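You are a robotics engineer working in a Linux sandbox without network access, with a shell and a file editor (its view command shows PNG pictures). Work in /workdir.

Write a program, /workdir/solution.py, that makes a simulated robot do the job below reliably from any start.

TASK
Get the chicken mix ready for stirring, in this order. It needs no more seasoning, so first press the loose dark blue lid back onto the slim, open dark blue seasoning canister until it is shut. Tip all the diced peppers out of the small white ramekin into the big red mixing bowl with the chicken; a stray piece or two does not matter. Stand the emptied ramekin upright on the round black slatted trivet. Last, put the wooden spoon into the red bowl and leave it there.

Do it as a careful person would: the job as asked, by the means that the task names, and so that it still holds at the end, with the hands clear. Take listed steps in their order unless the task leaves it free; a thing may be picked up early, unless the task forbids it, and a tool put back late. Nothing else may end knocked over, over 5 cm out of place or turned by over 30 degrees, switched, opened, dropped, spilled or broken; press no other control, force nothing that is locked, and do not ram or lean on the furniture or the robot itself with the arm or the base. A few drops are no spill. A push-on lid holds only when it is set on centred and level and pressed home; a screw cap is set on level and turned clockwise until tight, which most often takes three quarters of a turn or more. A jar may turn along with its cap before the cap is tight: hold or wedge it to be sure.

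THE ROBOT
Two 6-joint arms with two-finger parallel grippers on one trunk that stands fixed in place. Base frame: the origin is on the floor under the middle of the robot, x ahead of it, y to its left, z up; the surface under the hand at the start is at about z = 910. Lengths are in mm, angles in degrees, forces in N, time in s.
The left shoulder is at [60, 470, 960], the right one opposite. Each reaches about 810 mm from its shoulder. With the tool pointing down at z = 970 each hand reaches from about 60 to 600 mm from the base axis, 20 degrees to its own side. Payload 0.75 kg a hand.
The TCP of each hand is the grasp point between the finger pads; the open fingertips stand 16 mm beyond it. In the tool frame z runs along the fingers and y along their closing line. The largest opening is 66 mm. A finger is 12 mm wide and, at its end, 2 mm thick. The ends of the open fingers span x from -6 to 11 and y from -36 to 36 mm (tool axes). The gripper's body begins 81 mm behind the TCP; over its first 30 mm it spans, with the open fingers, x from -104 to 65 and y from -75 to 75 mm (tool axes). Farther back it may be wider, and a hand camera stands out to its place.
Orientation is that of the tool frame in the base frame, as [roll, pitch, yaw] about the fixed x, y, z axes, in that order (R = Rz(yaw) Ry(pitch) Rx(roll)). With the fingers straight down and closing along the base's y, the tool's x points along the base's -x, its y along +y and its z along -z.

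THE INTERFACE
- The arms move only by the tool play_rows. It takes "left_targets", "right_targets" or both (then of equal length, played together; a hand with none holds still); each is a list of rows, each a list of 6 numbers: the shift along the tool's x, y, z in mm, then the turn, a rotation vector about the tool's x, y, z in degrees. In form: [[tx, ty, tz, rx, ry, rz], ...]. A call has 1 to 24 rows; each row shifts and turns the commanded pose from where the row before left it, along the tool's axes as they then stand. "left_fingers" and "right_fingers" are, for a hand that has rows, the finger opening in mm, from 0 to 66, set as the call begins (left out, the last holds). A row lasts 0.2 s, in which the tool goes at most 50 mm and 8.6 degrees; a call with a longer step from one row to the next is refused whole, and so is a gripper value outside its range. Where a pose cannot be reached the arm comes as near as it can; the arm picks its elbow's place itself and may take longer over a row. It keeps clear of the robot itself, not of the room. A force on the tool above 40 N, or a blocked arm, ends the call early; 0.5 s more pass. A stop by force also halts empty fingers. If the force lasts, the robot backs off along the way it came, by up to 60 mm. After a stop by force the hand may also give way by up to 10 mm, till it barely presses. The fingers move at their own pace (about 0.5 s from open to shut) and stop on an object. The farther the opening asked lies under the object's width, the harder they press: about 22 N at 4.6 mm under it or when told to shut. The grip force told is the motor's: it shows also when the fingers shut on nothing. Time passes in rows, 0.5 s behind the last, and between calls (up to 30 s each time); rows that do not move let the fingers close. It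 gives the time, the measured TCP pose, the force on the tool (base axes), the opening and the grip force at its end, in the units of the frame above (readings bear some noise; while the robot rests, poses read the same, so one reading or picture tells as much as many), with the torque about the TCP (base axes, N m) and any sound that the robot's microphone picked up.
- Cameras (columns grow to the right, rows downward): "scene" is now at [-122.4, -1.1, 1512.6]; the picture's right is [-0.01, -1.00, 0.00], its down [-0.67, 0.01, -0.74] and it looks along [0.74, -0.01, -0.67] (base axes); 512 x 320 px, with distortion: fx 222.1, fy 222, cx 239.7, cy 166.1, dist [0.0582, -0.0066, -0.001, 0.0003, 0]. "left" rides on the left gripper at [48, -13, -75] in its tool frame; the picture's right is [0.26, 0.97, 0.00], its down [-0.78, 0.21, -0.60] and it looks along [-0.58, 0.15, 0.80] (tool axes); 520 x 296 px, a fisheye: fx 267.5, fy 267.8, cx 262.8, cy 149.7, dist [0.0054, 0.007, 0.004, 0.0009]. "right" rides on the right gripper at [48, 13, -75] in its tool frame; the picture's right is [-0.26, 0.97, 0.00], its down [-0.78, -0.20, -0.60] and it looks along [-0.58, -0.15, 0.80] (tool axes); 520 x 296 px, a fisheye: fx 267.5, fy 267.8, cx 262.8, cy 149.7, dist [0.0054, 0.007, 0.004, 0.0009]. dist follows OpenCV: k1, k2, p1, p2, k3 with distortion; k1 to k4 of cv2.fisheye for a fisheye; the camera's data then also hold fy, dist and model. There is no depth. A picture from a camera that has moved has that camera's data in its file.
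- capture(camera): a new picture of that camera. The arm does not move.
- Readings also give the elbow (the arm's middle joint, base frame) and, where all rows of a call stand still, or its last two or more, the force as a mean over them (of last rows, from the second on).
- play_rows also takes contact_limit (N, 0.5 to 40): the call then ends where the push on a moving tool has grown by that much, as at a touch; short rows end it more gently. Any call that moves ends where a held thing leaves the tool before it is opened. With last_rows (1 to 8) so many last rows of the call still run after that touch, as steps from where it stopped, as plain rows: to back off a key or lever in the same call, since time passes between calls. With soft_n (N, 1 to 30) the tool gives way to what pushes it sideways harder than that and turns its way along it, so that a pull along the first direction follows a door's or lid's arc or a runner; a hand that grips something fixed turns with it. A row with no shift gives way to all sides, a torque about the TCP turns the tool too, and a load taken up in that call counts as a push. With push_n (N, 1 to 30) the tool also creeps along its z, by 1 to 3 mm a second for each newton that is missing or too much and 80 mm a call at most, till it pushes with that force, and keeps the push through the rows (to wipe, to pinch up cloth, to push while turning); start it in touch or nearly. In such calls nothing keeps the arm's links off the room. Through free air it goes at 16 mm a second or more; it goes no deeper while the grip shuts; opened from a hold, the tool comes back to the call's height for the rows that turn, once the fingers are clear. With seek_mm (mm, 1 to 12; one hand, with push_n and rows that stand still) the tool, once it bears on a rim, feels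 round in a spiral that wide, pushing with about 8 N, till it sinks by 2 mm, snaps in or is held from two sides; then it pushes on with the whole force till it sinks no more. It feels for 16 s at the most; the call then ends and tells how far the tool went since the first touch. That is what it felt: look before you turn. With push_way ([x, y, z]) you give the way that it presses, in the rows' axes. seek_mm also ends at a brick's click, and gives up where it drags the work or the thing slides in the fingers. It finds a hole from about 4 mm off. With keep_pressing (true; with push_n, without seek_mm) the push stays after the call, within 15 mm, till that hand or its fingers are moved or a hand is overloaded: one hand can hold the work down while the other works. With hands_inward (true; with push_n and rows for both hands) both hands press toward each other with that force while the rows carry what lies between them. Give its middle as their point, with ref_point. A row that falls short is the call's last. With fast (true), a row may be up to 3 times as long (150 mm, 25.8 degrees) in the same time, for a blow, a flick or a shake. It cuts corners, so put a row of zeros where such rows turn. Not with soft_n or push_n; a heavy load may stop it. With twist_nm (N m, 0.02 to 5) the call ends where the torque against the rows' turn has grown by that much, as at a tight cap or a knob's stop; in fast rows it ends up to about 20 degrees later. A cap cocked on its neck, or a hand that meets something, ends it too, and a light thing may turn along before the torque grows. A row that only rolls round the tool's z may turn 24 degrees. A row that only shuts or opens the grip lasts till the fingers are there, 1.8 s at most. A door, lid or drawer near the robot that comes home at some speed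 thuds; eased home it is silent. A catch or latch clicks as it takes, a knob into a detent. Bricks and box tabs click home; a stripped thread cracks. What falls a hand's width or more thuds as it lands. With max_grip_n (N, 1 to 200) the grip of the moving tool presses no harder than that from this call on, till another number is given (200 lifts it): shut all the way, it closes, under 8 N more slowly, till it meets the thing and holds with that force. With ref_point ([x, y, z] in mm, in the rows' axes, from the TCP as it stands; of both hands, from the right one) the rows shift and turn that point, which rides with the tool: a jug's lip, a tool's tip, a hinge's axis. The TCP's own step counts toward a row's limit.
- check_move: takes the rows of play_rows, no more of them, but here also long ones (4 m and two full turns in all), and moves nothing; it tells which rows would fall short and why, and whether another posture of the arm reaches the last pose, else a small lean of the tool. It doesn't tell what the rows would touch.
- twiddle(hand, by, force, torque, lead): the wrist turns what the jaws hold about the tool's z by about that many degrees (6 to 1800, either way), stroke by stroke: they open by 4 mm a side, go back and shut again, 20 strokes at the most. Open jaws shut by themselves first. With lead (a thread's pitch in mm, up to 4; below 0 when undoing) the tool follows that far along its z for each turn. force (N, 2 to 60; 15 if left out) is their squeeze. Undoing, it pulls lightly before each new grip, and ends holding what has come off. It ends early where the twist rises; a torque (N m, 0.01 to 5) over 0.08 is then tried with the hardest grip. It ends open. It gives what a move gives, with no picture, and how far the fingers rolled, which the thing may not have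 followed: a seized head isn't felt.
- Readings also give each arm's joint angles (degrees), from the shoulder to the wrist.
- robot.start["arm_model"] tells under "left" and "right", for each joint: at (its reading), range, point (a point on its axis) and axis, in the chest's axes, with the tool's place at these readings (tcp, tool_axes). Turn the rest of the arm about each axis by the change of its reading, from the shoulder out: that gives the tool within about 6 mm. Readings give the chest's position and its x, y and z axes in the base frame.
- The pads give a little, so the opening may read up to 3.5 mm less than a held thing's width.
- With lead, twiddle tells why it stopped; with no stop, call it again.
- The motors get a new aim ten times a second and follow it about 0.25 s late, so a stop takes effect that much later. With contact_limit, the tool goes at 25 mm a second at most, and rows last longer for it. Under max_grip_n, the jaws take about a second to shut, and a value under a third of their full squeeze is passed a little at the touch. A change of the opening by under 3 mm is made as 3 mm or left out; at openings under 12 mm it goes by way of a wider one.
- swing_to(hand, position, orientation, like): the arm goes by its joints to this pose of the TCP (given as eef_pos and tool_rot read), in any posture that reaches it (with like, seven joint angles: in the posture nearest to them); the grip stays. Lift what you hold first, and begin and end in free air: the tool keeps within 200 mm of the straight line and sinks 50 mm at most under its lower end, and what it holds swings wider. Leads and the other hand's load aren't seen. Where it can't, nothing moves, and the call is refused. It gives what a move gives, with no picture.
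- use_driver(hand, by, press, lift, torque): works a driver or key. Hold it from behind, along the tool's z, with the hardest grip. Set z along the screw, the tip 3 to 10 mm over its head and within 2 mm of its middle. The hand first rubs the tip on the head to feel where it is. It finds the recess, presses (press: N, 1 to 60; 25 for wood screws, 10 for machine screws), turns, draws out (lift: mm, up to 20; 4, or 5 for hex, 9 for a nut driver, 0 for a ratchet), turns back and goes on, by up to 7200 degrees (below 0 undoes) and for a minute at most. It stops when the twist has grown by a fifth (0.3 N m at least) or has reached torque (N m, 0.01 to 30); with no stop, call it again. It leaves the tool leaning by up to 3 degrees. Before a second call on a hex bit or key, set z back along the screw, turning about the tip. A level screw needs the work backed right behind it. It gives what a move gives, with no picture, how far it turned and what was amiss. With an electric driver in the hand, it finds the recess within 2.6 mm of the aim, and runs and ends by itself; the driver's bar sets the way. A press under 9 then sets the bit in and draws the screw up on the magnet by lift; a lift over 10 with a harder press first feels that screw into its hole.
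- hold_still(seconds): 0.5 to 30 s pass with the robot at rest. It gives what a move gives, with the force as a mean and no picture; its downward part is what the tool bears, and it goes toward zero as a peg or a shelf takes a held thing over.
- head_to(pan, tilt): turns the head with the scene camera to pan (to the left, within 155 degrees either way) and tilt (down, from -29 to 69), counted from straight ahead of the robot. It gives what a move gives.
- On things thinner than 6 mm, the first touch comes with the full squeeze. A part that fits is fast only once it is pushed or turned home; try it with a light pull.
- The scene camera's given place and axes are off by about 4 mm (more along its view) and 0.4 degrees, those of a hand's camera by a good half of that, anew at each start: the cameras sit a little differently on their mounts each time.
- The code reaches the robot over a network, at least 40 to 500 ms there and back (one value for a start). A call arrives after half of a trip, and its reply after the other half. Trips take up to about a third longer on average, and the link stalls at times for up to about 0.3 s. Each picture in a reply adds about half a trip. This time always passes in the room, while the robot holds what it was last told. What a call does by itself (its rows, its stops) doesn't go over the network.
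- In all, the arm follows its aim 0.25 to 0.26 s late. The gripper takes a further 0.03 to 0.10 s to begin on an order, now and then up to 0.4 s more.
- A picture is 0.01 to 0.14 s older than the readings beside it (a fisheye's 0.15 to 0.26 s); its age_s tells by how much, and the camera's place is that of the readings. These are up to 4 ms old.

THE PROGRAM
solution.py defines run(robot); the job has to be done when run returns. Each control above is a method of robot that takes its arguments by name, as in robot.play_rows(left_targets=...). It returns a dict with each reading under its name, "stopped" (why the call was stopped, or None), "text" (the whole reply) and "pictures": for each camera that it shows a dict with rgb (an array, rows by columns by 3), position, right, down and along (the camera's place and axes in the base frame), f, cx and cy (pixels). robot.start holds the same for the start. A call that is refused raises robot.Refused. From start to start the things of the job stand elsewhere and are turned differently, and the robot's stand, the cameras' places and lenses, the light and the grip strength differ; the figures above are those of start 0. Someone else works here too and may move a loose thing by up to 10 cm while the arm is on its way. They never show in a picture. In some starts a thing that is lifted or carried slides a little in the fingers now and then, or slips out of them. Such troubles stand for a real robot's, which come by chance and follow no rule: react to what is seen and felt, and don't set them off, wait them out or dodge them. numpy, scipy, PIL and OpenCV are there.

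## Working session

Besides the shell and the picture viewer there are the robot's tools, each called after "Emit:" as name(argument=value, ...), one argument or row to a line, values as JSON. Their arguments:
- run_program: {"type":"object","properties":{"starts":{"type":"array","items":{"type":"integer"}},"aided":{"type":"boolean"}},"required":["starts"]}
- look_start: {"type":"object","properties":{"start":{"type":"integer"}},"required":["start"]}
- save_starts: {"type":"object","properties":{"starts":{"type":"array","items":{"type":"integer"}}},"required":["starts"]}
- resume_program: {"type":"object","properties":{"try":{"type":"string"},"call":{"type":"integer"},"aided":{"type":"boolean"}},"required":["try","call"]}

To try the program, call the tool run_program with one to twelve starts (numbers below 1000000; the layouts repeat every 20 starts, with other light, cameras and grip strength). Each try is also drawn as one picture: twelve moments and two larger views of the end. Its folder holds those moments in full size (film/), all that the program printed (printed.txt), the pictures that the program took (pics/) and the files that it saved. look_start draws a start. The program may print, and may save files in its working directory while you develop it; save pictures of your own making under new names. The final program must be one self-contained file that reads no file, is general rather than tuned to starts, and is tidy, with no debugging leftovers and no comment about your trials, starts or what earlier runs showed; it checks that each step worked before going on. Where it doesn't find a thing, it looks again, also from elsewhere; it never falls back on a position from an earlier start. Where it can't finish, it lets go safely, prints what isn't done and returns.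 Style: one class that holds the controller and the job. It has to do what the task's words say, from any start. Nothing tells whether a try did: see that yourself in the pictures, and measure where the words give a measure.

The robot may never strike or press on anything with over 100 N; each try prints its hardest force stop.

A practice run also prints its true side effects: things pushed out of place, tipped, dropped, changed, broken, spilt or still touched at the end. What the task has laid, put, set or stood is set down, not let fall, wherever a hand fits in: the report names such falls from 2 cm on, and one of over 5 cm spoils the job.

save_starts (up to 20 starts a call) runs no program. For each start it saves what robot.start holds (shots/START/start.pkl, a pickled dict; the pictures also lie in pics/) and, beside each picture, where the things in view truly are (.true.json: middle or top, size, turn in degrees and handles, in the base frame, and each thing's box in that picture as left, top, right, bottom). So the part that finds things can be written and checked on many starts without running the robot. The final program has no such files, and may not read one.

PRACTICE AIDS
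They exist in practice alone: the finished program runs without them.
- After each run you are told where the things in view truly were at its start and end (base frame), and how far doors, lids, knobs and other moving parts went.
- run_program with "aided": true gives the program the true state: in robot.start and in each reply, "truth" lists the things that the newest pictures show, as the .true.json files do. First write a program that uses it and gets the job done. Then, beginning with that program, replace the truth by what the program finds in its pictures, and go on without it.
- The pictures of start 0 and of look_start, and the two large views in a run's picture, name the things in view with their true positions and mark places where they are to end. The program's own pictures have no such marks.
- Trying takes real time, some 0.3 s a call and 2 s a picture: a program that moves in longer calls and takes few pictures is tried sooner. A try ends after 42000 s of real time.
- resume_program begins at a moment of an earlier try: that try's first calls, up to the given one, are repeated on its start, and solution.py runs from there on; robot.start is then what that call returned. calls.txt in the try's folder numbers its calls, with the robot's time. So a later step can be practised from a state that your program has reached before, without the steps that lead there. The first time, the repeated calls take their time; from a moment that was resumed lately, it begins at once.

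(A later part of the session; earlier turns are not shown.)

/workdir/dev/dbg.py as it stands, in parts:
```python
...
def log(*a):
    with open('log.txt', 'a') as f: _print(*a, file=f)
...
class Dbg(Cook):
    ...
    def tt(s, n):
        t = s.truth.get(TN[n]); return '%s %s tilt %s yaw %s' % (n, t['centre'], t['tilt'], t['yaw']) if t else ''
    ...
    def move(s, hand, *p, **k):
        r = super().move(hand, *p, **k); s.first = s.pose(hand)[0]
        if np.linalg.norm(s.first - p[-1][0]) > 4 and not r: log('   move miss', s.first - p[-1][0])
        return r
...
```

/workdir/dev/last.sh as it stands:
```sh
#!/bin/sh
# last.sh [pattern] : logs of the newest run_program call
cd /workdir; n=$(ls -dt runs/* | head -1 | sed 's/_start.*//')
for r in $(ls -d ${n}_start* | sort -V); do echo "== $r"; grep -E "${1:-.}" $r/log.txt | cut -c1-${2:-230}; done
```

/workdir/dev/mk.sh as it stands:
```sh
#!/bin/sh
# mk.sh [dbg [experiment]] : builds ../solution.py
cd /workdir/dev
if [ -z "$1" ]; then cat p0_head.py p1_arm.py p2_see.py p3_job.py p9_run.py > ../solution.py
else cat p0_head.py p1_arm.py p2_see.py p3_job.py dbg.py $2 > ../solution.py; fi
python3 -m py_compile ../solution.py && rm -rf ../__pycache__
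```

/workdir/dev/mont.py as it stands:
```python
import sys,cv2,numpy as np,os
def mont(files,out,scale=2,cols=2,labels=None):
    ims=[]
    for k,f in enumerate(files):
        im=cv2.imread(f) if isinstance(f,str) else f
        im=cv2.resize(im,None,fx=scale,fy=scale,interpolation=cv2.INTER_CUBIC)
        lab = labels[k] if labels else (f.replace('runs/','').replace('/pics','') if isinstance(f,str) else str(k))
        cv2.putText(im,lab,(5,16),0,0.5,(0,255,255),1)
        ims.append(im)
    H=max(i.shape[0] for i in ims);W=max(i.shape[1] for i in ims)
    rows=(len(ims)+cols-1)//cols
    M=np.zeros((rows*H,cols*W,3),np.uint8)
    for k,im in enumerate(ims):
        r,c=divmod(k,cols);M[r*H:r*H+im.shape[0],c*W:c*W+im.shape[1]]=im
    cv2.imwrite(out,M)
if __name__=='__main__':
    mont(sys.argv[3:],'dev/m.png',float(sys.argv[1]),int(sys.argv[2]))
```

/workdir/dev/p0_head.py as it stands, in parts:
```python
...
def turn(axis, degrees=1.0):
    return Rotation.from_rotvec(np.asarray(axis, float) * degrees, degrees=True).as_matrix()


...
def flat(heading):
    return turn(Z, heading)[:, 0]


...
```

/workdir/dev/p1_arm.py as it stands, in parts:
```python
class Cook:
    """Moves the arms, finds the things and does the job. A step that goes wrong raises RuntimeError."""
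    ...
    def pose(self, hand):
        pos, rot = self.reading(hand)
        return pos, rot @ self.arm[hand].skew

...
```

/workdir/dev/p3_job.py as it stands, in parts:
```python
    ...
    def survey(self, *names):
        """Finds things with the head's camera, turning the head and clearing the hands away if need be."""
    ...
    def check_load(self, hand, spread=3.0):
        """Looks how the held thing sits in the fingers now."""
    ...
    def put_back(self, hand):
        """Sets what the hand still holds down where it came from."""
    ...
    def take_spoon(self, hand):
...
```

```bash
cd /workdir; dev/last.sh 'RES|Error' 260 | sed 's/62.5 200//'
```

```text
== runs/030_start1
RES OK   48 -22  [-17.9   0.1   7.1] w65.9 g0 t0 | [-17.8   0.2   7.2] w65.0 g17 t0 | [-17.2   0.    7. ] w65.0 g17 t0
RES OK   48 -22  [-18.1  -0.1   7.1] w65.9 g0 t0 | [-18.3   0.    7.3] w65.0 g19 t0 | [-17.7   0.1   7. ] w65.0 g19 t0
RES OK   48 -22  [-17.8   0.1   6.9] w65.9 g0 t0 | [-17.8   0.    7. ] w65.0 g18 t0 | [-17.4   0.    7. ] w65.0 g19 t0
RES OK   48 -22  [-18.    0.1   7.1] w65.9 g0 t0 | [-17.9   0.    7.1] w65.0 g16 t0 | [-17.4   0.    6.9] w65.0 g17 t0
RES OK   48 -22  [-18.5   0.1   7.4] w65.9 g0 t0 | [-17.9  -0.1   7.2] w65.0 g19 t0 | [-17.7   0.    7. ] w65.0 g19 t0
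== runs/030_start2
RES LOST row 19  48 14  [-18.5   0.1   7.3] w66.0 g0 t0 | [-18.8   0.2   7.2] w65.1 g12 t0
RES OK   48 14  [-17.4  -0.7   4. ] w66.0 g0 t0 | [-20.    0.1   3.9] w63.0 g0 t0 | [-18.7   0.7   9.8] w63.0 g0 t0
RES OK   48 14  [-17.7  -0.3   4.8] w66.0 g0 t0 | [-21.2   0.    4.2] w63.0 g0 t0 | [-18.6   2.3   9.8] w63.0 g0 t0
RES OK   48 14  [-20.1  -1.1   5. ] w66.0 g0 t0 | [-21.    0.2   5. ] w63.0 g0 t0 | [-19.8   0.2  10.1] w63.0 g0 t0
RES OK   48 14  [-21.8  -1.8   5.3] w66.0 g0 t0 | [-21.6   0.4   5.8] w63.0 g0 t0 | [-21.9   3.2  10.3] w63.0 g0 t0
== runs/030_start3
    raise RuntimeError("the %s can't be made out" % name)
RuntimeError: the lid can't be made out
== runs/030_start4
RES OK   48 -24  [-18.4  -0.2   7.3] w66.0 g0 t0 | [-18.4  -0.2   7.3] w65.1 g15 t0 | [-18.   -0.2   7.2] w65.0 g16 t0
RES OK   48 -24  [-18.5  -0.2   7.5] w66.0 g0 t0 | [-18.4  -0.1   7.6] w65.1 g13 t0 | [-17.9  -0.2   7.3] w65.1 g13 t0
RES OK   48 -24  [-18.8  -0.3   7.5] w66.0 g0 t0 | [-18.7  -0.1   7.5] w65.1 g17 t0 | [-18.1  -0.2   7.1] w65.0 g16 t0
RES OK   48 -24  [-19.   -0.2   7.5] w66.0 g0 t0 | [-18.6  -0.2   7.4] w65.0 g14 t0 | [-18.2  -0.2   7.2] w65.0 g14 t0
RES OK   48 -24  [-19.1  -0.2   7.6] w66.0 g0 t0 | [-19.1  -0.2   7.7] w65.1 g14 t0 | [-18.3  -0.3   7.2] w65.1 g14 t0
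== runs/030_start5
RES OK   48 -5  [-17.7   0.3   7. ] w66.0 g0 t0 | [-17.6   0.3   7.1] w65.0 g14 t0 | [-16.8   0.2   6.7] w65.0 g13 t0
    raise RuntimeError("the %s can't be made out" % name)
RuntimeError: the lid can't be made out
== runs/030_start6
RES OK   48 -20  [-17.7   0.3   7. ] w66.0 g0 t0 | [-17.2   0.3   6.9] w65.1 g14 t0 | [-16.5   0.1   6.7] w65.1 g14 t0
RES OK   48 -20  [-17.7   0.2   7.1] w66.0 g0 t0 | [-17.6   0.2   7.1] w65.1 g13 t0 | [-16.6   0.1   6.6] w65.1 g14 t0
RES OK   48 -20  [-17.8   0.3   7.1] w66.0 g0 t0 | [-17.6   0.2   7.1] w65.1 g13 t0 | [-16.7   0.1   6.6] w65.1 g13 t0
RES LOST row 11  48 -20  [-17.8   0.3   7.1] w66.0 g0 t0 | [-17.6   0.3   7.1] w65.1 g14 t0
RES OK   48 -20  [-18.2  -0.1   6.2] w65.8 g0 t0 | [-18.8   0.    6.2] w64.4 g8 t0 | [-18.3  -0.1   5.6] w64.3 g8 t1
== runs/030_start7
RES OK   48 -22  [-17.9  -0.    7.3] w66.0 g0 t0 | [-17.8  -0.    7.3] w64.9 g15 t0 | [-17.2  -0.1   7. ] w64.9 g14 t0
RES OK   48 -22  [-17.8  -0.    7.3] w66.0 g0 t0 | [-17.6   0.1   7.1] w65.1 g15 t0 | [-16.7  -0.    6.7] w64.9 g15 t0
RES LOST row 4 ( 48 -22  [-19.4   0.3   7.2] w66.0 g0 t0 | [-19.4  -0.1   7.3] w64.7 g11 t0
RES OK   48 -22  [-17.1  -0.    5.4] w66.0 g0 t0 | [-17.1  -0.    5.5] w64.9 g12 t0 | [-16.4  -0.2   5. ] w64.7 g13 t1
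RES OK   48 -22  [-18.9  -0.6   5.5] w66.0 g0 t0 | [-18.3  -0.1   5.3] w64.0 g8 t0 | [-17.9  -0.2   5.1] w64.0 g7 t0
== runs/030_start16
RES LOST row 24  48 -6  [-18.9  -0.1   7.3] w66.1 g0 t0 | [-19.1   0.1   7.5] w65.0 g12 t0
RES LOST row 9 ( 48 -6  [-18.3  -0.2   4.1] w66.1 g0 t0 | [-17.9   0.7   4.3] w63.8 g8 t0
RES OK   48 -6  [-18.7  -0.6   3.8] w66.1 g0 t0 | [-19.1   0.4   2.8] w63.1 g0 t0 | [-15.5  -2.1   7.5] w63.1 g0 t0
RES OK   48 -6  [-17.9  -0.6   4. ] w66.1 g0 t0 | [-19.7   0.3   3.2] w63.1 g0 t0 | [-15.6  -2.8   7.5] w63.1 g0 t0
RES OK   48 -6  [-20.2  -1.    4. ] w66.1 g0 t0 | [-21.5  -0.2   4.1] w63.1 g0 t0 | [-17.5  -2.8   8. ] w63.1 g0 t0
```

```bash
cd /workdir/dev; cat > e4.py <<'E'
class EXP(Dbg):
    def sight(s, *a, **k): return Cook.sight(s, *a, **k)
    def save(s): pass
    def run(s):
        s.survey('spoon', 'bowl', 'canister'); h = 'right'
        s.take_spoon(h); p, rot = s.pose(h); last = None
        for k in range(9):
            s.move(h, *[(p + (8 + d / 4) * Z + d * flat(60), turn(Z, d / 5) @ rot) for d in (15, -25) * 6 + (0,)], step=40)
            s.check_load(h); l = s.arm[h].load
            ax = l.rot[:, 0]; at = l.pos - ax * l.pos[0] / ax[0]
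            log('RES', at, 'head', l.pos, 'w', s.now[h + '_width'], s.tt('spoon'), s.pose(h)[0])
        s.put_back(h)
E
./mk.sh dbg e4.py
```

```text
(no output)
```

Emit:
run_program(
  starts=[0,1],
  aided=true,
)

```text
start 0: the program ran to its end; ended at 53 s after 25 calls; force stops 0; side effects: none; picture: runs/031_start0/film.png
truly, at the start (base frame, mm): seasoning canister middle [400.0, -280.0, 965.0], turned -90.0 degrees; ramekin middle [360.0, 190.0, 939.0], turned -90.0 degrees; mixing bowl middle [400.0, -50.0, 966.0], turned -90.0 degrees; trivet middle [340.0, 360.0, 919.0], turned -90.0 degrees; wooden spoon middle [537.0, -345.0, 922.0], turned -89.0 degrees; canister lid middle [340.0, -380.0, 914.0], turned -90.0 degrees; spoon rest middle [537.0, -335.0, 917.0], turned -89.0 degrees; top worktop unit drawer middle [458.0, 370.0, 780.0], slid to 0.0 (shut 0.0, open 475.0)
truly, at the end (base frame, mm): seasoning canister middle [400.0, -280.0, 965.0], turned -90.0 degrees; ramekin middle [360.0, 190.0, 939.0], turned -90.0 degrees; mixing bowl middle [400.0, -50.0, 966.0], turned -90.0 degrees; trivet middle [340.0, 360.0, 919.0], turned -90.0 degrees; wooden spoon middle [531.0, -339.0, 922.0], turned -88.0 degrees; spoon rest middle [546.0, -334.0, 917.0], turned -88.0 degrees; canister lid middle [340.0, -380.0, 914.0], turned -90.0 degrees; chip bowl middle [580.0, -750.0, 953.0], turned -90.0 degrees; chopping board middle [874.0, -595.0, 920.0], turned -96.0 degrees; top worktop unit drawer middle [458.0, 370.0, 780.0], slid to 0.0 (shut 0.0, open 475.0)
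truly, parts that move: top worktop unit drawer slides from 0 (shut) to 475 (open) mm: 0 at the start, 0 to 0 on the way, 0 at the end

start 1: the program ran to its end; ended at 87 s after 37 calls; force stops 0; side effects: none; picture: runs/031_start1/film.png
truly, at the start (base frame, mm): seasoning canister middle [400.0, -280.0, 965.0], turned -90.0 degrees; ramekin middle [360.0, 190.0, 939.0], turned -90.0 degrees; mixing bowl middle [400.0, -50.0, 966.0], turned -90.0 degrees; trivet middle [340.0, 360.0, 919.0], turned -90.0 degrees; wooden spoon middle [537.0, -345.0, 922.0], turned -89.0 degrees; canister lid middle [340.0, -380.0, 914.0], turned -90.0 degrees; spoon rest middle [537.0, -335.0, 917.0], turned -89.0 degrees; top worktop unit drawer middle [458.0, 370.0, 780.0], slid to 0.0 (shut 0.0, open 475.0); chip bowl middle [580.0, -750.0, 953.0], turned -90.0 degrees
truly, at the end (base frame, mm): seasoning canister middle [400.0, -280.0, 965.0], turned -90.0 degrees; ramekin middle [360.0, 190.0, 939.0], turned -90.0 degrees; mixing bowl middle [400.0, -50.0, 966.0], turned -90.0 degrees; trivet middle [340.0, 360.0, 919.0], turned -90.0 degrees; wooden spoon middle [533.0, -343.0, 922.0], turned -88.0 degrees; spoon rest middle [546.0, -334.0, 917.0], turned -88.0 degrees; canister lid middle [340.0, -380.0, 914.0], turned -90.0 degrees; chip bowl middle [580.0, -750.0, 953.0], turned -90.0 degrees; chopping board middle [874.0, -595.0, 920.0], turned -96.0 degrees; top worktop unit drawer middle [458.0, 370.0, 780.0], slid to 0.0 (shut 0.0, open 475.0); salsa jar middle [978.0, -312.0, 978.0], turned -108.0 degrees
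truly, parts that move: top worktop unit drawer slides from 0 (shut) to 475 (open) mm: 0 at the start, 0 to 0 on the way, 0 at the end
```

```bash
cd /workdir; dev/last.sh 'RES|Error|STOP' 260; python3 dev/mont.py 1 3 runs/030_start3/pics/00[3-9]_right.png $(ls runs/030_start5/pics/*_right.png | tail -2)
```

```text
== runs/031_start0
RES [ 0.  -2.1 21. ] head [-86.9  -0.5  17.7] w 10.1 spoon [533.0, -348.0, 942.0] tilt 3 yaw -88.0 [ 533.6 -369.2  951.2]
RES [ 0.  -2.3 22.4] head [-87.3  -0.5  18.4] w 10.1 spoon [531.0, -347.0, 944.0] tilt 3 yaw -88.0 [ 531.5 -367.7  953.3]
RES [ 0.  -2.5 24.8] head [-87.3  -0.9  20.6] w 9.9 spoon [531.0, -346.0, 944.0] tilt 6 yaw -88.0 [ 531.6 -368.8  954.3]
RES [ 0.  -2.8 25.8] head [-88.   -1.1  21.2] w 9.9 spoon [532.0, -347.0, 944.0] tilt 6 yaw -88.0 [ 532.8 -368.8  954.5]
RES [ 0.  -2.5 27.1] head [-86.4  -1.4  23.5] w 9.9 spoon [535.0, -344.0, 940.0] tilt 7 yaw -88.0 [ 535.  -367.3  953.1]
   STOP 25 play_rows stopped in row 8 (right hand): the held thing left the tool; the commanded pose is now the
    raise RuntimeError(stopped)
RuntimeError: stopped in row 8 (right hand): the held thing left the tool; the commanded pose is now the measured one
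== runs/031_start1
RES [ 0.  -1.7 19.4] head [-88.   -0.8  22.4] w 9.9 spoon [536.0, -344.0, 941.0] tilt 3 yaw -88.0 [ 535.2 -364.1  950.3]
RES [ 0.  -2.2 21.6] head [-89.2  -1.1  23.5] w 9.9 spoon [534.0, -344.0, 942.0] tilt 3 yaw -88.0 [ 532.5 -362.7  951.5]
RES [ 0.  -2.2 22. ] head [-89.5  -0.8  23.7] w 9.9 spoon [535.0, -343.0, 942.0] tilt 3 yaw -88.0 [ 533.9 -362.5  950.9]
RES [ 0.  -2.3 22.8] head [-90.   -1.   24.2] w 9.9 spoon [535.0, -340.0, 942.0] tilt 4 yaw -88.0 [ 534.3 -359.2  951.6]
RES [ 0.  -2.5 23.3] head [-90.3  -1.2  24.5] w 9.9 spoon [534.0, -341.0, 942.0] tilt 4 yaw -88.0 [ 532.7 -360.3  950.6]
RES [ 0.  -2.7 24.2] head [-90.9  -1.3  25.1] w 9.9 spoon [534.0, -342.0, 943.0] tilt 4 yaw -88.0 [ 533.2 -360.8  952. ]
RES [ 0.  -2.8 25. ] head [-91.3  -1.3  25.5] w 9.9 spoon [534.0, -342.0, 941.0] tilt 4 yaw -88.0 [ 532.9 -361.6  950.8]
RES [ 0.  -2.8 24.7] head [-91.2  -1.3  25.3] w 9.9 spoon [534.0, -342.0, 943.0] tilt 4 yaw -88.0 [ 533.5 -361.4  951.9]
RES [ 0.  -2.9 25.1] head [-91.5  -1.4  25.7] w 9.9 spoon [534.0, -341.0, 942.0] tilt 4 yaw -88.0 [ 532.7 -360.1  951.7]
```

View /workdir/dev/m.png

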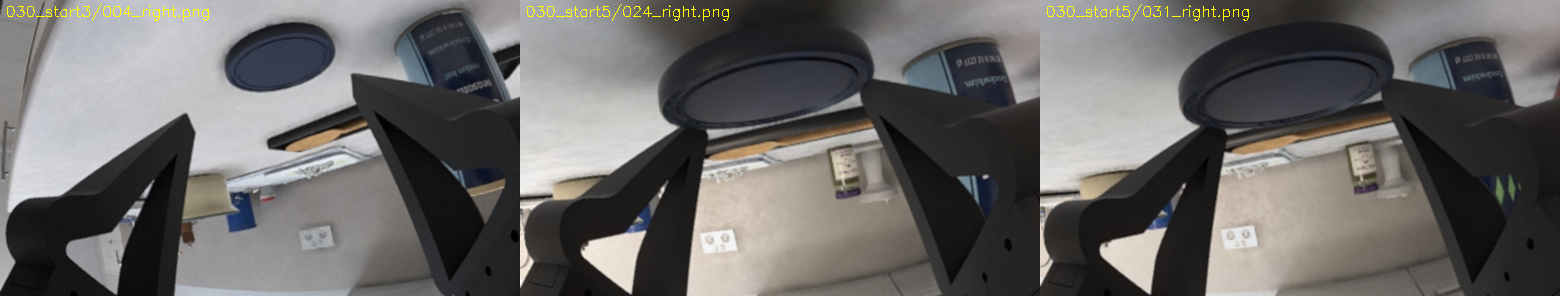

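```bash
cd /workdir; r=runs/025_start1; python3 dev/mont.py 0.9 2 $r/d03_*.jpg $r/d10_*.jpg $r/d11_*.jpg runs/030_start3/pics/004_right.png
```

```text
(no output)
```

View /workdir/dev/m.png

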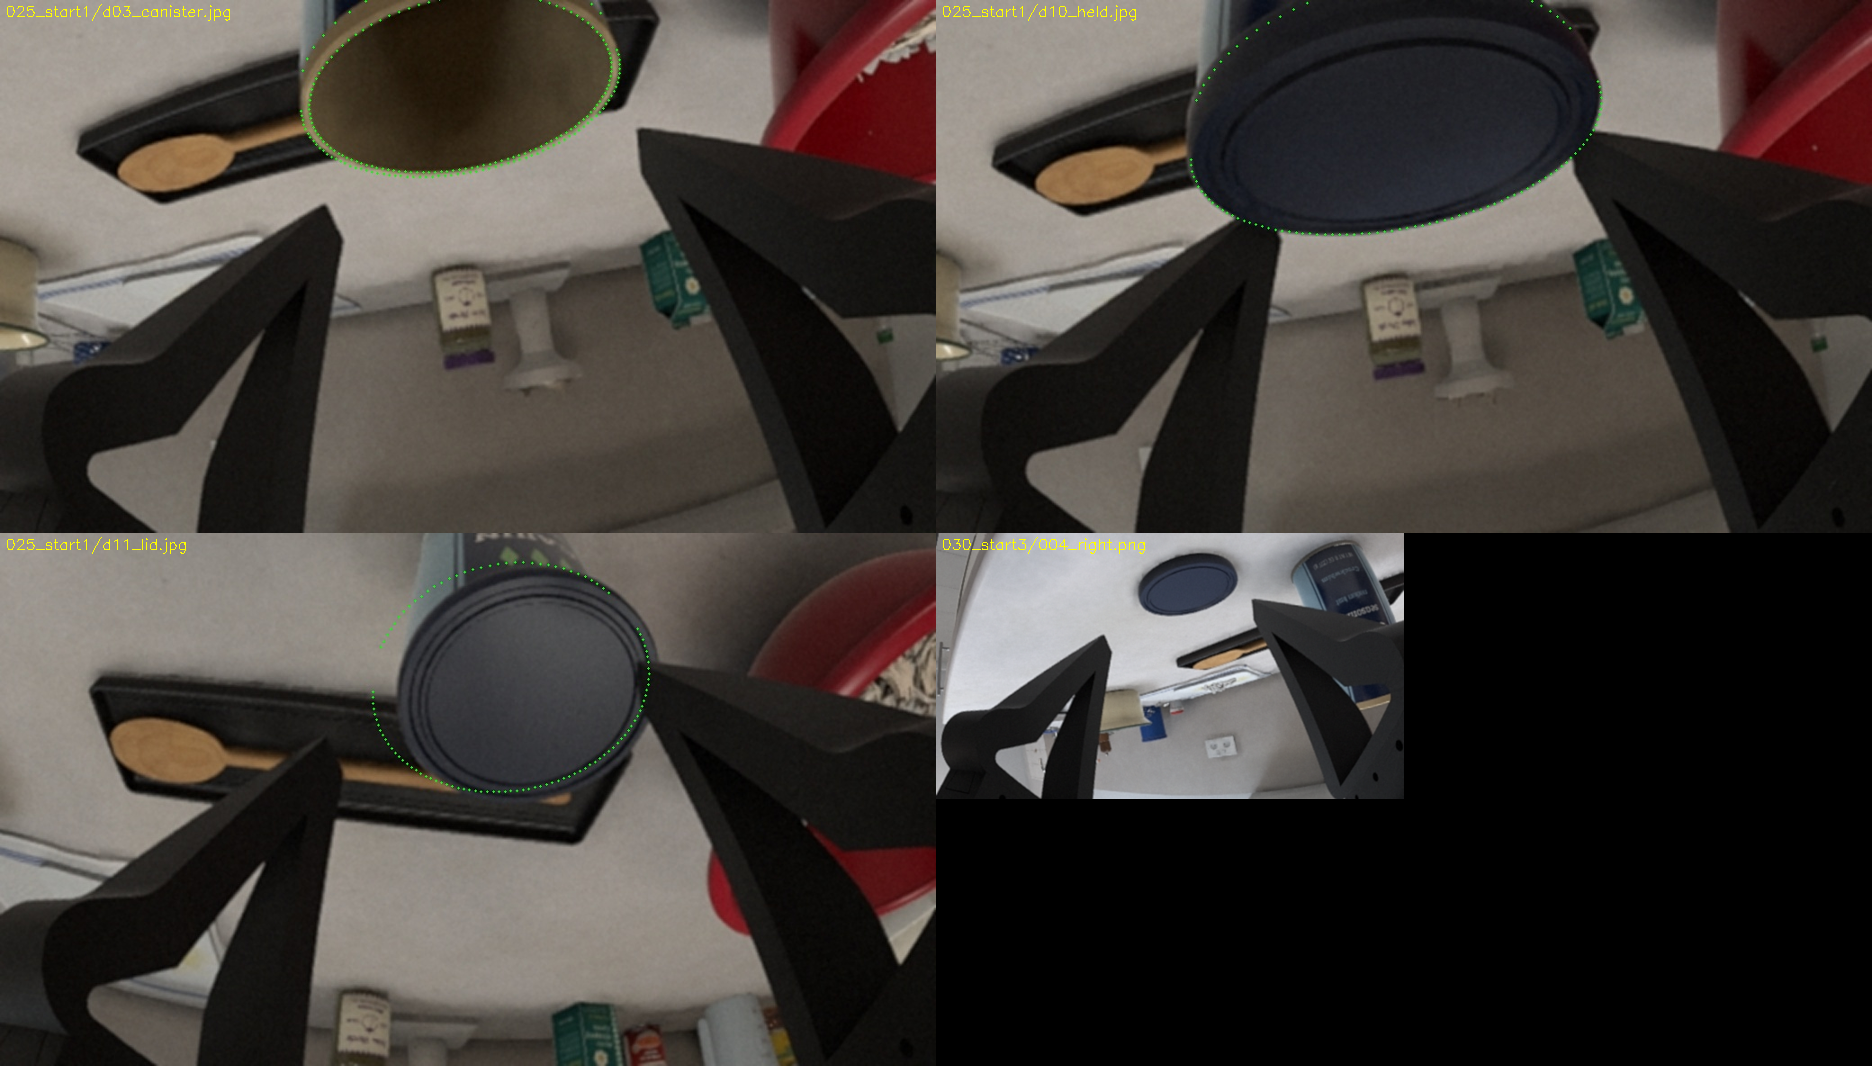

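```bash
cd /workdir/dev; ls -la; wc -l p*.py dbg.py; cat p0_head.py; cat p1_arm.py
```

```text
total 1876
drwxr-xr-x 3 agent agent    4096 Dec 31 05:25 .
drwxr-xr-x 7 agent agent    4096 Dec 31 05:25 ..
-rw-r--r-- 1 agent agent   14563 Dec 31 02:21 core.py
-rw-r--r-- 1 agent agent    5849 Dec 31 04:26 dbg.py
-rw-r--r-- 1 agent agent    2623 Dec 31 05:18 e1.py
-rw-r--r-- 1 agent agent     646 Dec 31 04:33 e2.py
-rw-r--r-- 1 agent agent     250 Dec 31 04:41 e3.py
-rw-r--r-- 1 agent agent     609 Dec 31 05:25 e4.py
-rw-r--r-- 1 agent agent    2420 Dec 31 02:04 geo.py
-rw-r--r-- 1 agent agent    1189 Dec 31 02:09 kin.py
-rwxr-xr-x 1 agent agent     244 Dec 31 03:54 last.sh
-rw-r--r-- 1 agent agent 1752992 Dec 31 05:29 m.png
-rwxr-xr-x 1 agent agent     313 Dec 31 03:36 mk.sh
-rw-r--r-- 1 agent agent     814 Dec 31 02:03 mont.py
-rw-r--r-- 1 agent agent    1082 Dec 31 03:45 off.py
drwxr-xr-x 2 agent agent    4096 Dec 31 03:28 old
-rw-r--r-- 1 agent agent    4535 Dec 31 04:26 p0_head.py
-rw-r--r-- 1 agent agent   11972 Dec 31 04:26 p1_arm.py
-rw-r--r-- 1 agent agent   12080 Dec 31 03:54 p2_see.py
-rw-r--r-- 1 agent agent   22066 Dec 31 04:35 p3_job.py
-rw-r--r-- 1 agent agent      38 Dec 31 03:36 p9_run.py
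-rw-r--r-- 1 agent agent     709 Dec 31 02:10 plot.py
-rw-r--r-- 1 agent agent    1548 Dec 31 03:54 t_can.py
-rw-r--r-- 1 agent agent     688 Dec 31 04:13 t_k.py
-rw-r--r-- 1 agent agent    1785 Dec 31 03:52 t_lag.py
-rw-r--r-- 1 agent agent    2399 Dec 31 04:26 t_plan.py
-rw-r--r-- 1 agent agent     403 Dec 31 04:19 t_s5.py
-rw-r--r-- 1 agent agent    1379 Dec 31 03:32 t_spot.py
  101 p0_head.py
  227 p1_arm.py
  205 p2_see.py
  435 p3_job.py
    2 p9_run.py
   11 plot.py
   93 dbg.py
 1074 total
"""Gets the chicken mix ready for stirring: lid on the canister, peppers into the bowl,
ramekin onto the trivet, spoon into the bowl. Lengths are in mm, angles in degrees."""
from itertools import product
from types import SimpleNamespace

import cv2
import numpy as np
from scipy.ndimage import gaussian_filter1d, map_coordinates
from scipy.spatial.transform import Rotation

X, Y, Z = np.eye(3)
WORKTOP = 910.0
CLEAR_HEIGHT = 1120.0

# The arm: its reach from shoulder to wrist, and how far each joint stays behind its command,
# by friction and, for each 100 mm of leverage, by the arm's weight and the friction that this adds.
TOOL_LENGTH = 200.0
REACH = 580.0
FRICTION = np.array([0.18, 0.32, 0.40, 0.17, 0.20, 0.15])
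SAG = np.array([0.0, 0.25, 0.13, 0.4, 0.3, 0.0])
LOADED_FRICTION = np.array([0.0, 0.16, 0.0, 0.0, 0.0, 0.0])
STIFFNESS = np.array([0.75, 4.6, 4.0, 0.18, 0.65, 0.18])  # N m for each degree

# The hand, in tool axes: the middle of the fingertips, their corner on the camera's side, and its body.
TIP = np.array([2.6, 0.0, 18.2])
HEEL = np.array([7.3, 0.0, 18.2])
BODY = np.array([(x, y, z) for z in (-81, -111) for x, y in
                 [*product((-28, 28), (-75, -38, 38, 75)), *product((-104, -60, 0, 65), (-28, 28))]]
                + [*product((-35, 35), (-35, 35), (-150, -200)), *product((-20, 30), (-55, 55), (-45,))], float)
FINGERS = np.array([*product((5,), (-38, 38), (15, -15))], float)

# Radius and height of the round things.
SIZE = {"lid": (34.7, 7.0), "canister": (32.6, 110.0), "ramekin": (49.0, 58.0),
        "bowl": (137.5, 112.0), "trivet": (90.0, 18.0)}


def turn(axis, degrees=1.0):
    return Rotation.from_rotvec(np.asarray(axis, float) * degrees, degrees=True).as_matrix()


def turn_between(a, b):
    """The rotation vector, in base axes, that takes orientation a to b."""
    return Rotation.from_matrix(b @ a.T).as_rotvec(degrees=True)


def between(poses, step, swing):
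    """The poses after the first, with more put in so that none is farther than a step and a swing from the last."""
    for (pos, rot), (to_pos, to_rot) in zip(poses, poses[1:]):
        spin = turn_between(rot, to_rot)
        count = int(max(1, np.ceil(np.linalg.norm(to_pos - pos) / step), np.ceil(np.linalg.norm(spin) / swing)))
        for part in np.arange(1, count + 1) / count:
            yield pos + part * (to_pos - pos), turn(spin, part) @ rot


def unit(v):
    return v / (np.linalg.norm(v, axis=-1, keepdims=True) + 1e-12)


def heading_of(v):
    return np.degrees(np.arctan2(v[1], v[0]))


def flat(heading):
    return turn(Z, heading)[:, 0]


def leaning(heading, lean=0.0, roll=0.0):
    """Fingers raised from straight down towards the heading; unrolled, the camera is behind and under them."""
    return turn(Z, heading) @ turn(Y, -lean) @ np.diag([-1.0, 1.0, -1.0]) @ turn(Z, roll)


def circle(radius, height, degrees):
    a = np.radians(degrees)
    return np.stack([radius * np.cos(a), radius * np.sin(a), height + 0 * a], 1)


def rings(height, *radii):
    return np.vstack([circle(r, height, np.arange(11.0 * k, 360, 22.5)) for k, r in enumerate(radii)])


def ramp(value, low, high):
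    return np.clip((value - low) / (high - low), 0.0, 1.0)


# How each thing looks: colours that are expected, or not, at points about its foot, and the least score
# that counts as found. Round things have x towards the camera; the spoon's handle runs from its head along -x.
HANDLE = np.outer(np.linspace(-55, -250, 16), X)
LABEL = np.array([*product((28,), (-16, 0, 16), range(10, 100, 12))], float)
FLANKS = np.array([*product((0,), (-48, -40, 40, 48), range(15, 90, 12))], float)
LOOKS = {
    "lid": (0.6, [("blue", rings(7, 15, 31)), ("not blue", rings(3, 39, 46)), ("not dark", rings(0, 48, 56))]),
    "canister": (0.3, [("wood", rings(110, 15, 29)), ("not wood", rings(110, 37, 43)), ("not blue", rings(110, 44)),
                       ("some blue", LABEL), ("not pale", LABEL), ("not red", LABEL), ("not blue", FLANKS)]),
    "ramekin": (0.2, [("pepper", rings(50, 18, 35)), ("some green", rings(48, 10, 20, 30)), ("not pepper", rings(58, 47, 54))]),
    "bowl": (0.35, [("red", rings(112, 128, 134)), ("not red", rings(112, 142, 152))]),
    "trivet": (0.65, [("dark", rings(18, 30, 60, 85)), ("not dark", rings(14, 98, 108))]),
    "spoon": (0.2, [("wood", rings(15, 8, 19)), ("not wood", rings(15, 48, 58)), ("wood", rings(15, 20) * (1.8, 1, 1)),
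                    ("wood", HANDLE + 10 * Z), ("not wood", np.vstack([HANDLE + (0, side, 10) for side in (-14, 14)]))]),
}


class Cook:
    """Moves the arms, finds the things and does the job. A step that goes wrong raises RuntimeError."""

    def __init__(self, robot):
        self.robot = robot
        self.now = dict(robot.start)
        self.at = {}
        self.arm = {hand: self.read_arm(hand) for hand in ("left", "right")}

    # ---------------------------------------------------------------- the arms

    def read_arm(self, hand):
        """An arm's geometry and state. 'aim' is its commanded pose, 'skew' the tool's true turn from its reading."""
        model = self.robot.start["arm_model"][hand]
        chest = np.array(self.now["chest position"])
        used = [j for j, (low, high) in enumerate(model["range"]) if high > low]
        points = np.array(model["point"])[used] + chest
        return SimpleNamespace(
            used=used, at=np.array(model["at"])[used], limits=np.array(model["range"])[used],
            points=points, axes=unit(np.array(model["axis"])[used]), shoulder=points[1],
            tcp=np.array(model["tcp"]) + chest, tool=Rotation.from_matrix(np.array(model["tool_axes"]).T).as_matrix(),
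            home=self.reading(hand), aim=self.reading(hand), skew=np.eye(3), load=None,
            camera=self.find_camera(hand, self.robot.start["pictures"][hand]))

    def reading(self, hand):
        rot = Rotation.from_euler("xyz", self.now[hand + "_tool_rot"], degrees=True).as_matrix()
        return np.array(self.now[hand + "_eef_pos"], float), rot

    def pose(self, hand):
        pos, rot = self.reading(hand)
        return pos, rot @ self.arm[hand].skew

    def joints(self, hand):
        return np.array(self.now[hand + "_joint angles"], float)[self.arm[hand].used]

    def forward(self, hand, q):
        """The tool's place, axes and Jacobian at these joint angles."""
        arm = self.arm[hand]
        steps = Rotation.from_rotvec(arm.axes * (q - arm.at)[:, None], degrees=True).as_matrix()
        rot, shift, axes, points = np.eye(3), np.zeros(3), [], []
        for step, axis, point in zip(steps, arm.axes, arm.points):
            axes.append(rot @ axis)
            points.append(rot @ point + shift)
            shift = shift + rot @ (point - step @ point)
            rot = rot @ step
        pos, axes = rot @ arm.tcp + shift, np.array(axes)
        return pos, rot @ arm.tool, np.vstack([np.radians(np.cross(axes, pos - points)).T, axes.T])

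    def inverse(self, hand, pos, rot, q):
        """The joint angles for a pose that are reached by going on from q."""
        for _ in range(40):
            p, r, jacobian = self.forward(hand, q)
            miss = np.r_[pos - p, turn_between(r, rot)]
            step = np.linalg.solve(jacobian.T @ jacobian + 1e-4 * np.eye(6), jacobian.T @ miss)
            q = q + step * min(1.0, 15.0 / (np.abs(step).max() + 1e-9))
            if np.abs(step).max() < 2e-3:
                break
        return q

    def postures(self, hand, pos, rot):
        """The joint angles for a pose, with the wrist bent one way and the other."""
        q = self.inverse(hand, pos, rot, np.array([heading_of(self.wrist(hand, pos, rot)), 0, 110, 0, 45, 0.0]))
        both = [q, q * (1, 1, 1, 1, -1, 1) + (0, 0, 0, 180, 0, 180)]
        return sorted(((q + 180) % 360 - 180 for q in both), key=lambda q: -q[4])

    def wrist(self, hand, pos, rot):
        return pos - TOOL_LENGTH * rot[:, 2] - self.arm[hand].shoulder

    def bearing(self, hand, pos):
        return heading_of(pos - self.arm[hand].shoulder)

    def clearance(self, pos, rot):
        """The least gap between the hand and the worktop or the things on it, but for the one the fingers are at."""
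        points = pos + np.vstack([BODY, FINGERS]) @ rot.T
        least = points[:len(BODY), 2].min() - WORKTOP
        held = [arm.load.name for arm in self.arm.values() if arm.load]
        for name in {"canister", "ramekin", "bowl", "trivet"}.intersection(self.at).difference(held):
            radius, height = SIZE[name]
            gaps = np.maximum(np.hypot(*(points - self.at[name]).T[:2]) - radius, points[:, 2] - WORKTOP - height)
            at_work = np.hypot(*(pos - self.at[name])[:2]) < radius + 10
            least = min(least, gaps[:len(BODY) if at_work else None].min())
        return least

    def ways(self, hand, options, start=None):
        """Of the options (cost, choice, poses), those whose poses the arm can take in turn, the best first.

        Yields the choice and the joint angles at its first pose; with 'start' these follow on from those."""
        ranked = []
        for cost, choice, poses in options:
            spans = [np.linalg.norm(self.wrist(hand, *pose)) for pose in poses]
            if 170 < min(spans) and max(spans) < REACH + 20:
                gap = min(self.clearance(*pose) for pose in poses)
                strain = max(max(spans) - REACH + 10, 0) + max(220 - min(spans), 0) + 2 * max(20 - gap, 0)
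                ranked += [(cost + strain, choice, poses)] * int(gap > 3)
        for _, choice, poses in sorted(ranked, key=lambda option: option[0]):
            for q in self.postures(hand, *poses[0]) if start is None else [start]:
                if self.can_follow(hand, q, poses):
                    yield choice, q

    def can_follow(self, hand, q, poses):
        """Whether the joints get through the poses from q, within their limits and with the wrist never straight."""
        low, high = (self.arm[hand].limits + (6, -6)).T
        bent = np.sign(q[4])
        for pose in between([self.forward(hand, q)[:2], *poses], 150.0, 25.0):
            q = self.inverse(hand, *pose, q)
            if not ((low < q).all() and (q < high).all() and q[4] * bent > 15):
                return False
        return True

    def choose(self, hand, options, start=None):
        for way in self.ways(hand, options, start):
            return way
        raise RuntimeError("the %s hand has no way to get there" % hand)

    # ---------------------------------------------------------------- moves

    def call(self, name, **args):
        try:
            reply = getattr(self.robot, name)(**args)
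        except self.robot.Refused as refusal:
            raise RuntimeError("%s was refused: %s" % (name, refusal)) from refusal
        self.now.update(reply)
        return reply

    def play(self, hand, aims, fingers=None, rest=0, **options):
        """Leads the commanded pose through the aims."""
        arm = self.arm[hand]
        path = [arm.aim, *between([arm.aim, *aims], 48.0, 8.4)]
        rows = [np.r_[rot.T @ (to_pos - pos), rot.T @ turn_between(rot, to_rot)].tolist()
                for (pos, rot), (to_pos, to_rot) in zip(path, path[1:])] + [[0.0] * 6] * rest
        if fingers is not None:
            options[hand + "_fingers"] = float(fingers)
        for first in range(0, len(rows), 24):
            stopped = self.call("play_rows", **{hand + "_targets": rows[first:first + 24]}, **options)["stopped"]
            if stopped:
                arm.aim = self.reading(hand)
                raise RuntimeError(stopped)
        arm.aim = path[-1]

    def lag(self, hand, q):
        """How far each joint sags, and how far its command must lead it before it moves."""
        _, rot, jacobian = self.forward(hand, q)
        lever = (np.degrees(jacobian[2]) - 120 * np.cross(jacobian[3:].T, rot[:, 2])[:, 2]) / 100
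        return SAG * lever, FRICTION + LOADED_FRICTION * np.abs(lever)

    def move(self, hand, *poses, step=30.0, swing=6.0, **options):
        """Takes the tool through the poses in straight lines, with commands that make up for the joints' lag."""
        q, aims = self.inverse(hand, *self.reading(hand), self.joints(hand)), []
        for pos, rot in between([self.pose(hand), *poses], step, swing):
            before, q = q, self.inverse(hand, pos, rot @ self.arm[hand].skew.T, q)
            sag, friction = self.lag(hand, q)
            aims.append(self.forward(hand, q + sag + friction * np.clip((q - before) / 0.03, -1, 1))[:2])
        self.play(hand, aims, **options)

    def settle(self, hand, pos, rot, within=0.8, tries=3, **options):
        """Moves to a pose, then nudges the joints that are still off until the tool is that near."""
        self.move(hand, (pos, rot), **options)
        rot = rot @ self.arm[hand].skew.T
        goal = self.inverse(hand, pos, rot, self.joints(hand))
        sag, friction = self.lag(hand, goal)
        lever = np.linalg.norm(self.forward(hand, goal)[2][:3], axis=0) + 0.8
        last = np.full(6, np.inf)
        for _ in range(tries):
            p, r = self.reading(hand)
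            if np.linalg.norm(p - pos) < within and np.linalg.norm(turn_between(r, rot)) < 0.7:
                break
            q = self.inverse(hand, p, r, goal)
            lead = self.inverse(hand, *self.arm[hand].aim, goal) - q - sag
            way = np.sign(goal - q)
            stuck = (np.abs(q - last) < 0.03) & (lead * way > 0)
            push = np.minimum(np.maximum(lead * way, 0.7 * friction) + 0.05 * stuck, friction + 0.6)
            lagging = np.abs(goal - q) * lever > 0.45 * within
            last = q
            self.play(hand, [self.forward(hand, goal + sag + np.where(lagging, way * push, 0.5 * lead))[:2]])

    def press(self, hand, pos, rot, *forces):
        """With the tool touching at this pose, bends the joints so that it pushes straight down with each force in turn."""
        q = self.inverse(hand, pos, rot @ self.arm[hand].skew.T, self.joints(hand))
        sag, friction = self.lag(hand, q)
        bend = -np.degrees(self.forward(hand, q)[2][2]) / 1000 / STIFFNESS
        self.play(hand, [self.forward(hand, q + sag + force * bend + friction * np.clip(50 * bend, -1, 1))[:2] for force in forces])

    def lower(self, hand, pos, rot, doubt=8.0):
        """Goes down to about this pose until the hand, or what it holds, is borne; then takes the push off."""
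        self.move(hand, (pos + (doubt + 4) * Z, rot), step=12)
        self.move(hand, (pos + doubt * Z, rot), step=2)
        pos, free = self.pose(hand)
        for down in np.arange(3.0, 2 * doubt + 6, 3.0):
            self.move(hand, (pos - down * Z, free), step=2)
            if self.pose(hand)[0][2] > pos[2] - down + 3.5:
                break
        self.move(hand, self.pose(hand))

    def grip(self, hand, opening):
        self.play(hand, [], fingers=opening, rest=4)

    def above(self, hand, pos, rot, height=CLEAR_HEIGHT):
        """The pose raised to a height, and drawn in towards the shoulder if the arm is too short for that."""
        pos = np.array([pos[0], pos[1], max(pos[2], height)])
        wrist = self.wrist(hand, pos, rot)
        too_far = np.hypot(*wrist[:2]) - np.sqrt((REACH + 10) ** 2 - wrist[2] ** 2)
        return pos - max(too_far, 0.0) * unit(wrist * (1, 1, 0)), rot

    def rise(self, hand, height=CLEAR_HEIGHT, **options):
        pos, rot = self.pose(hand)
        self.move(hand, *(self.above(hand, pos, rot, z) for z in np.linspace(pos[2], height, 4)[1:]), **options)

    def travel(self, hand, pos, rot, q, fingers=None):
        """Takes the empty hand over everything to a pose, in the posture of the joint angles q."""
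        arm = self.arm[hand]
        if self.pose(hand)[0][2] < CLEAR_HEIGHT - 15:
            self.rise(hand)
        high = self.above(hand, pos, rot @ arm.skew.T)
        like = np.zeros(7)
        like[arm.used] = self.inverse(hand, *high, q)
        angles = Rotation.from_matrix(high[1]).as_euler("xyz", degrees=True)
        stopped = self.call("swing_to", hand=hand, position=high[0].tolist(), orientation=angles.tolist(), like=like.tolist())["stopped"]
        arm.aim = self.reading(hand) if stopped else high
        if stopped:
            raise RuntimeError(stopped)
        self.move(hand, (pos, rot), fingers=fingers)

    def park(self, hand):
        arm = self.arm[hand]
        if np.linalg.norm(self.pose(hand)[0] - arm.home[0]) > 30:
            self.travel(hand, *arm.home, arm.at, fingers=66)
```

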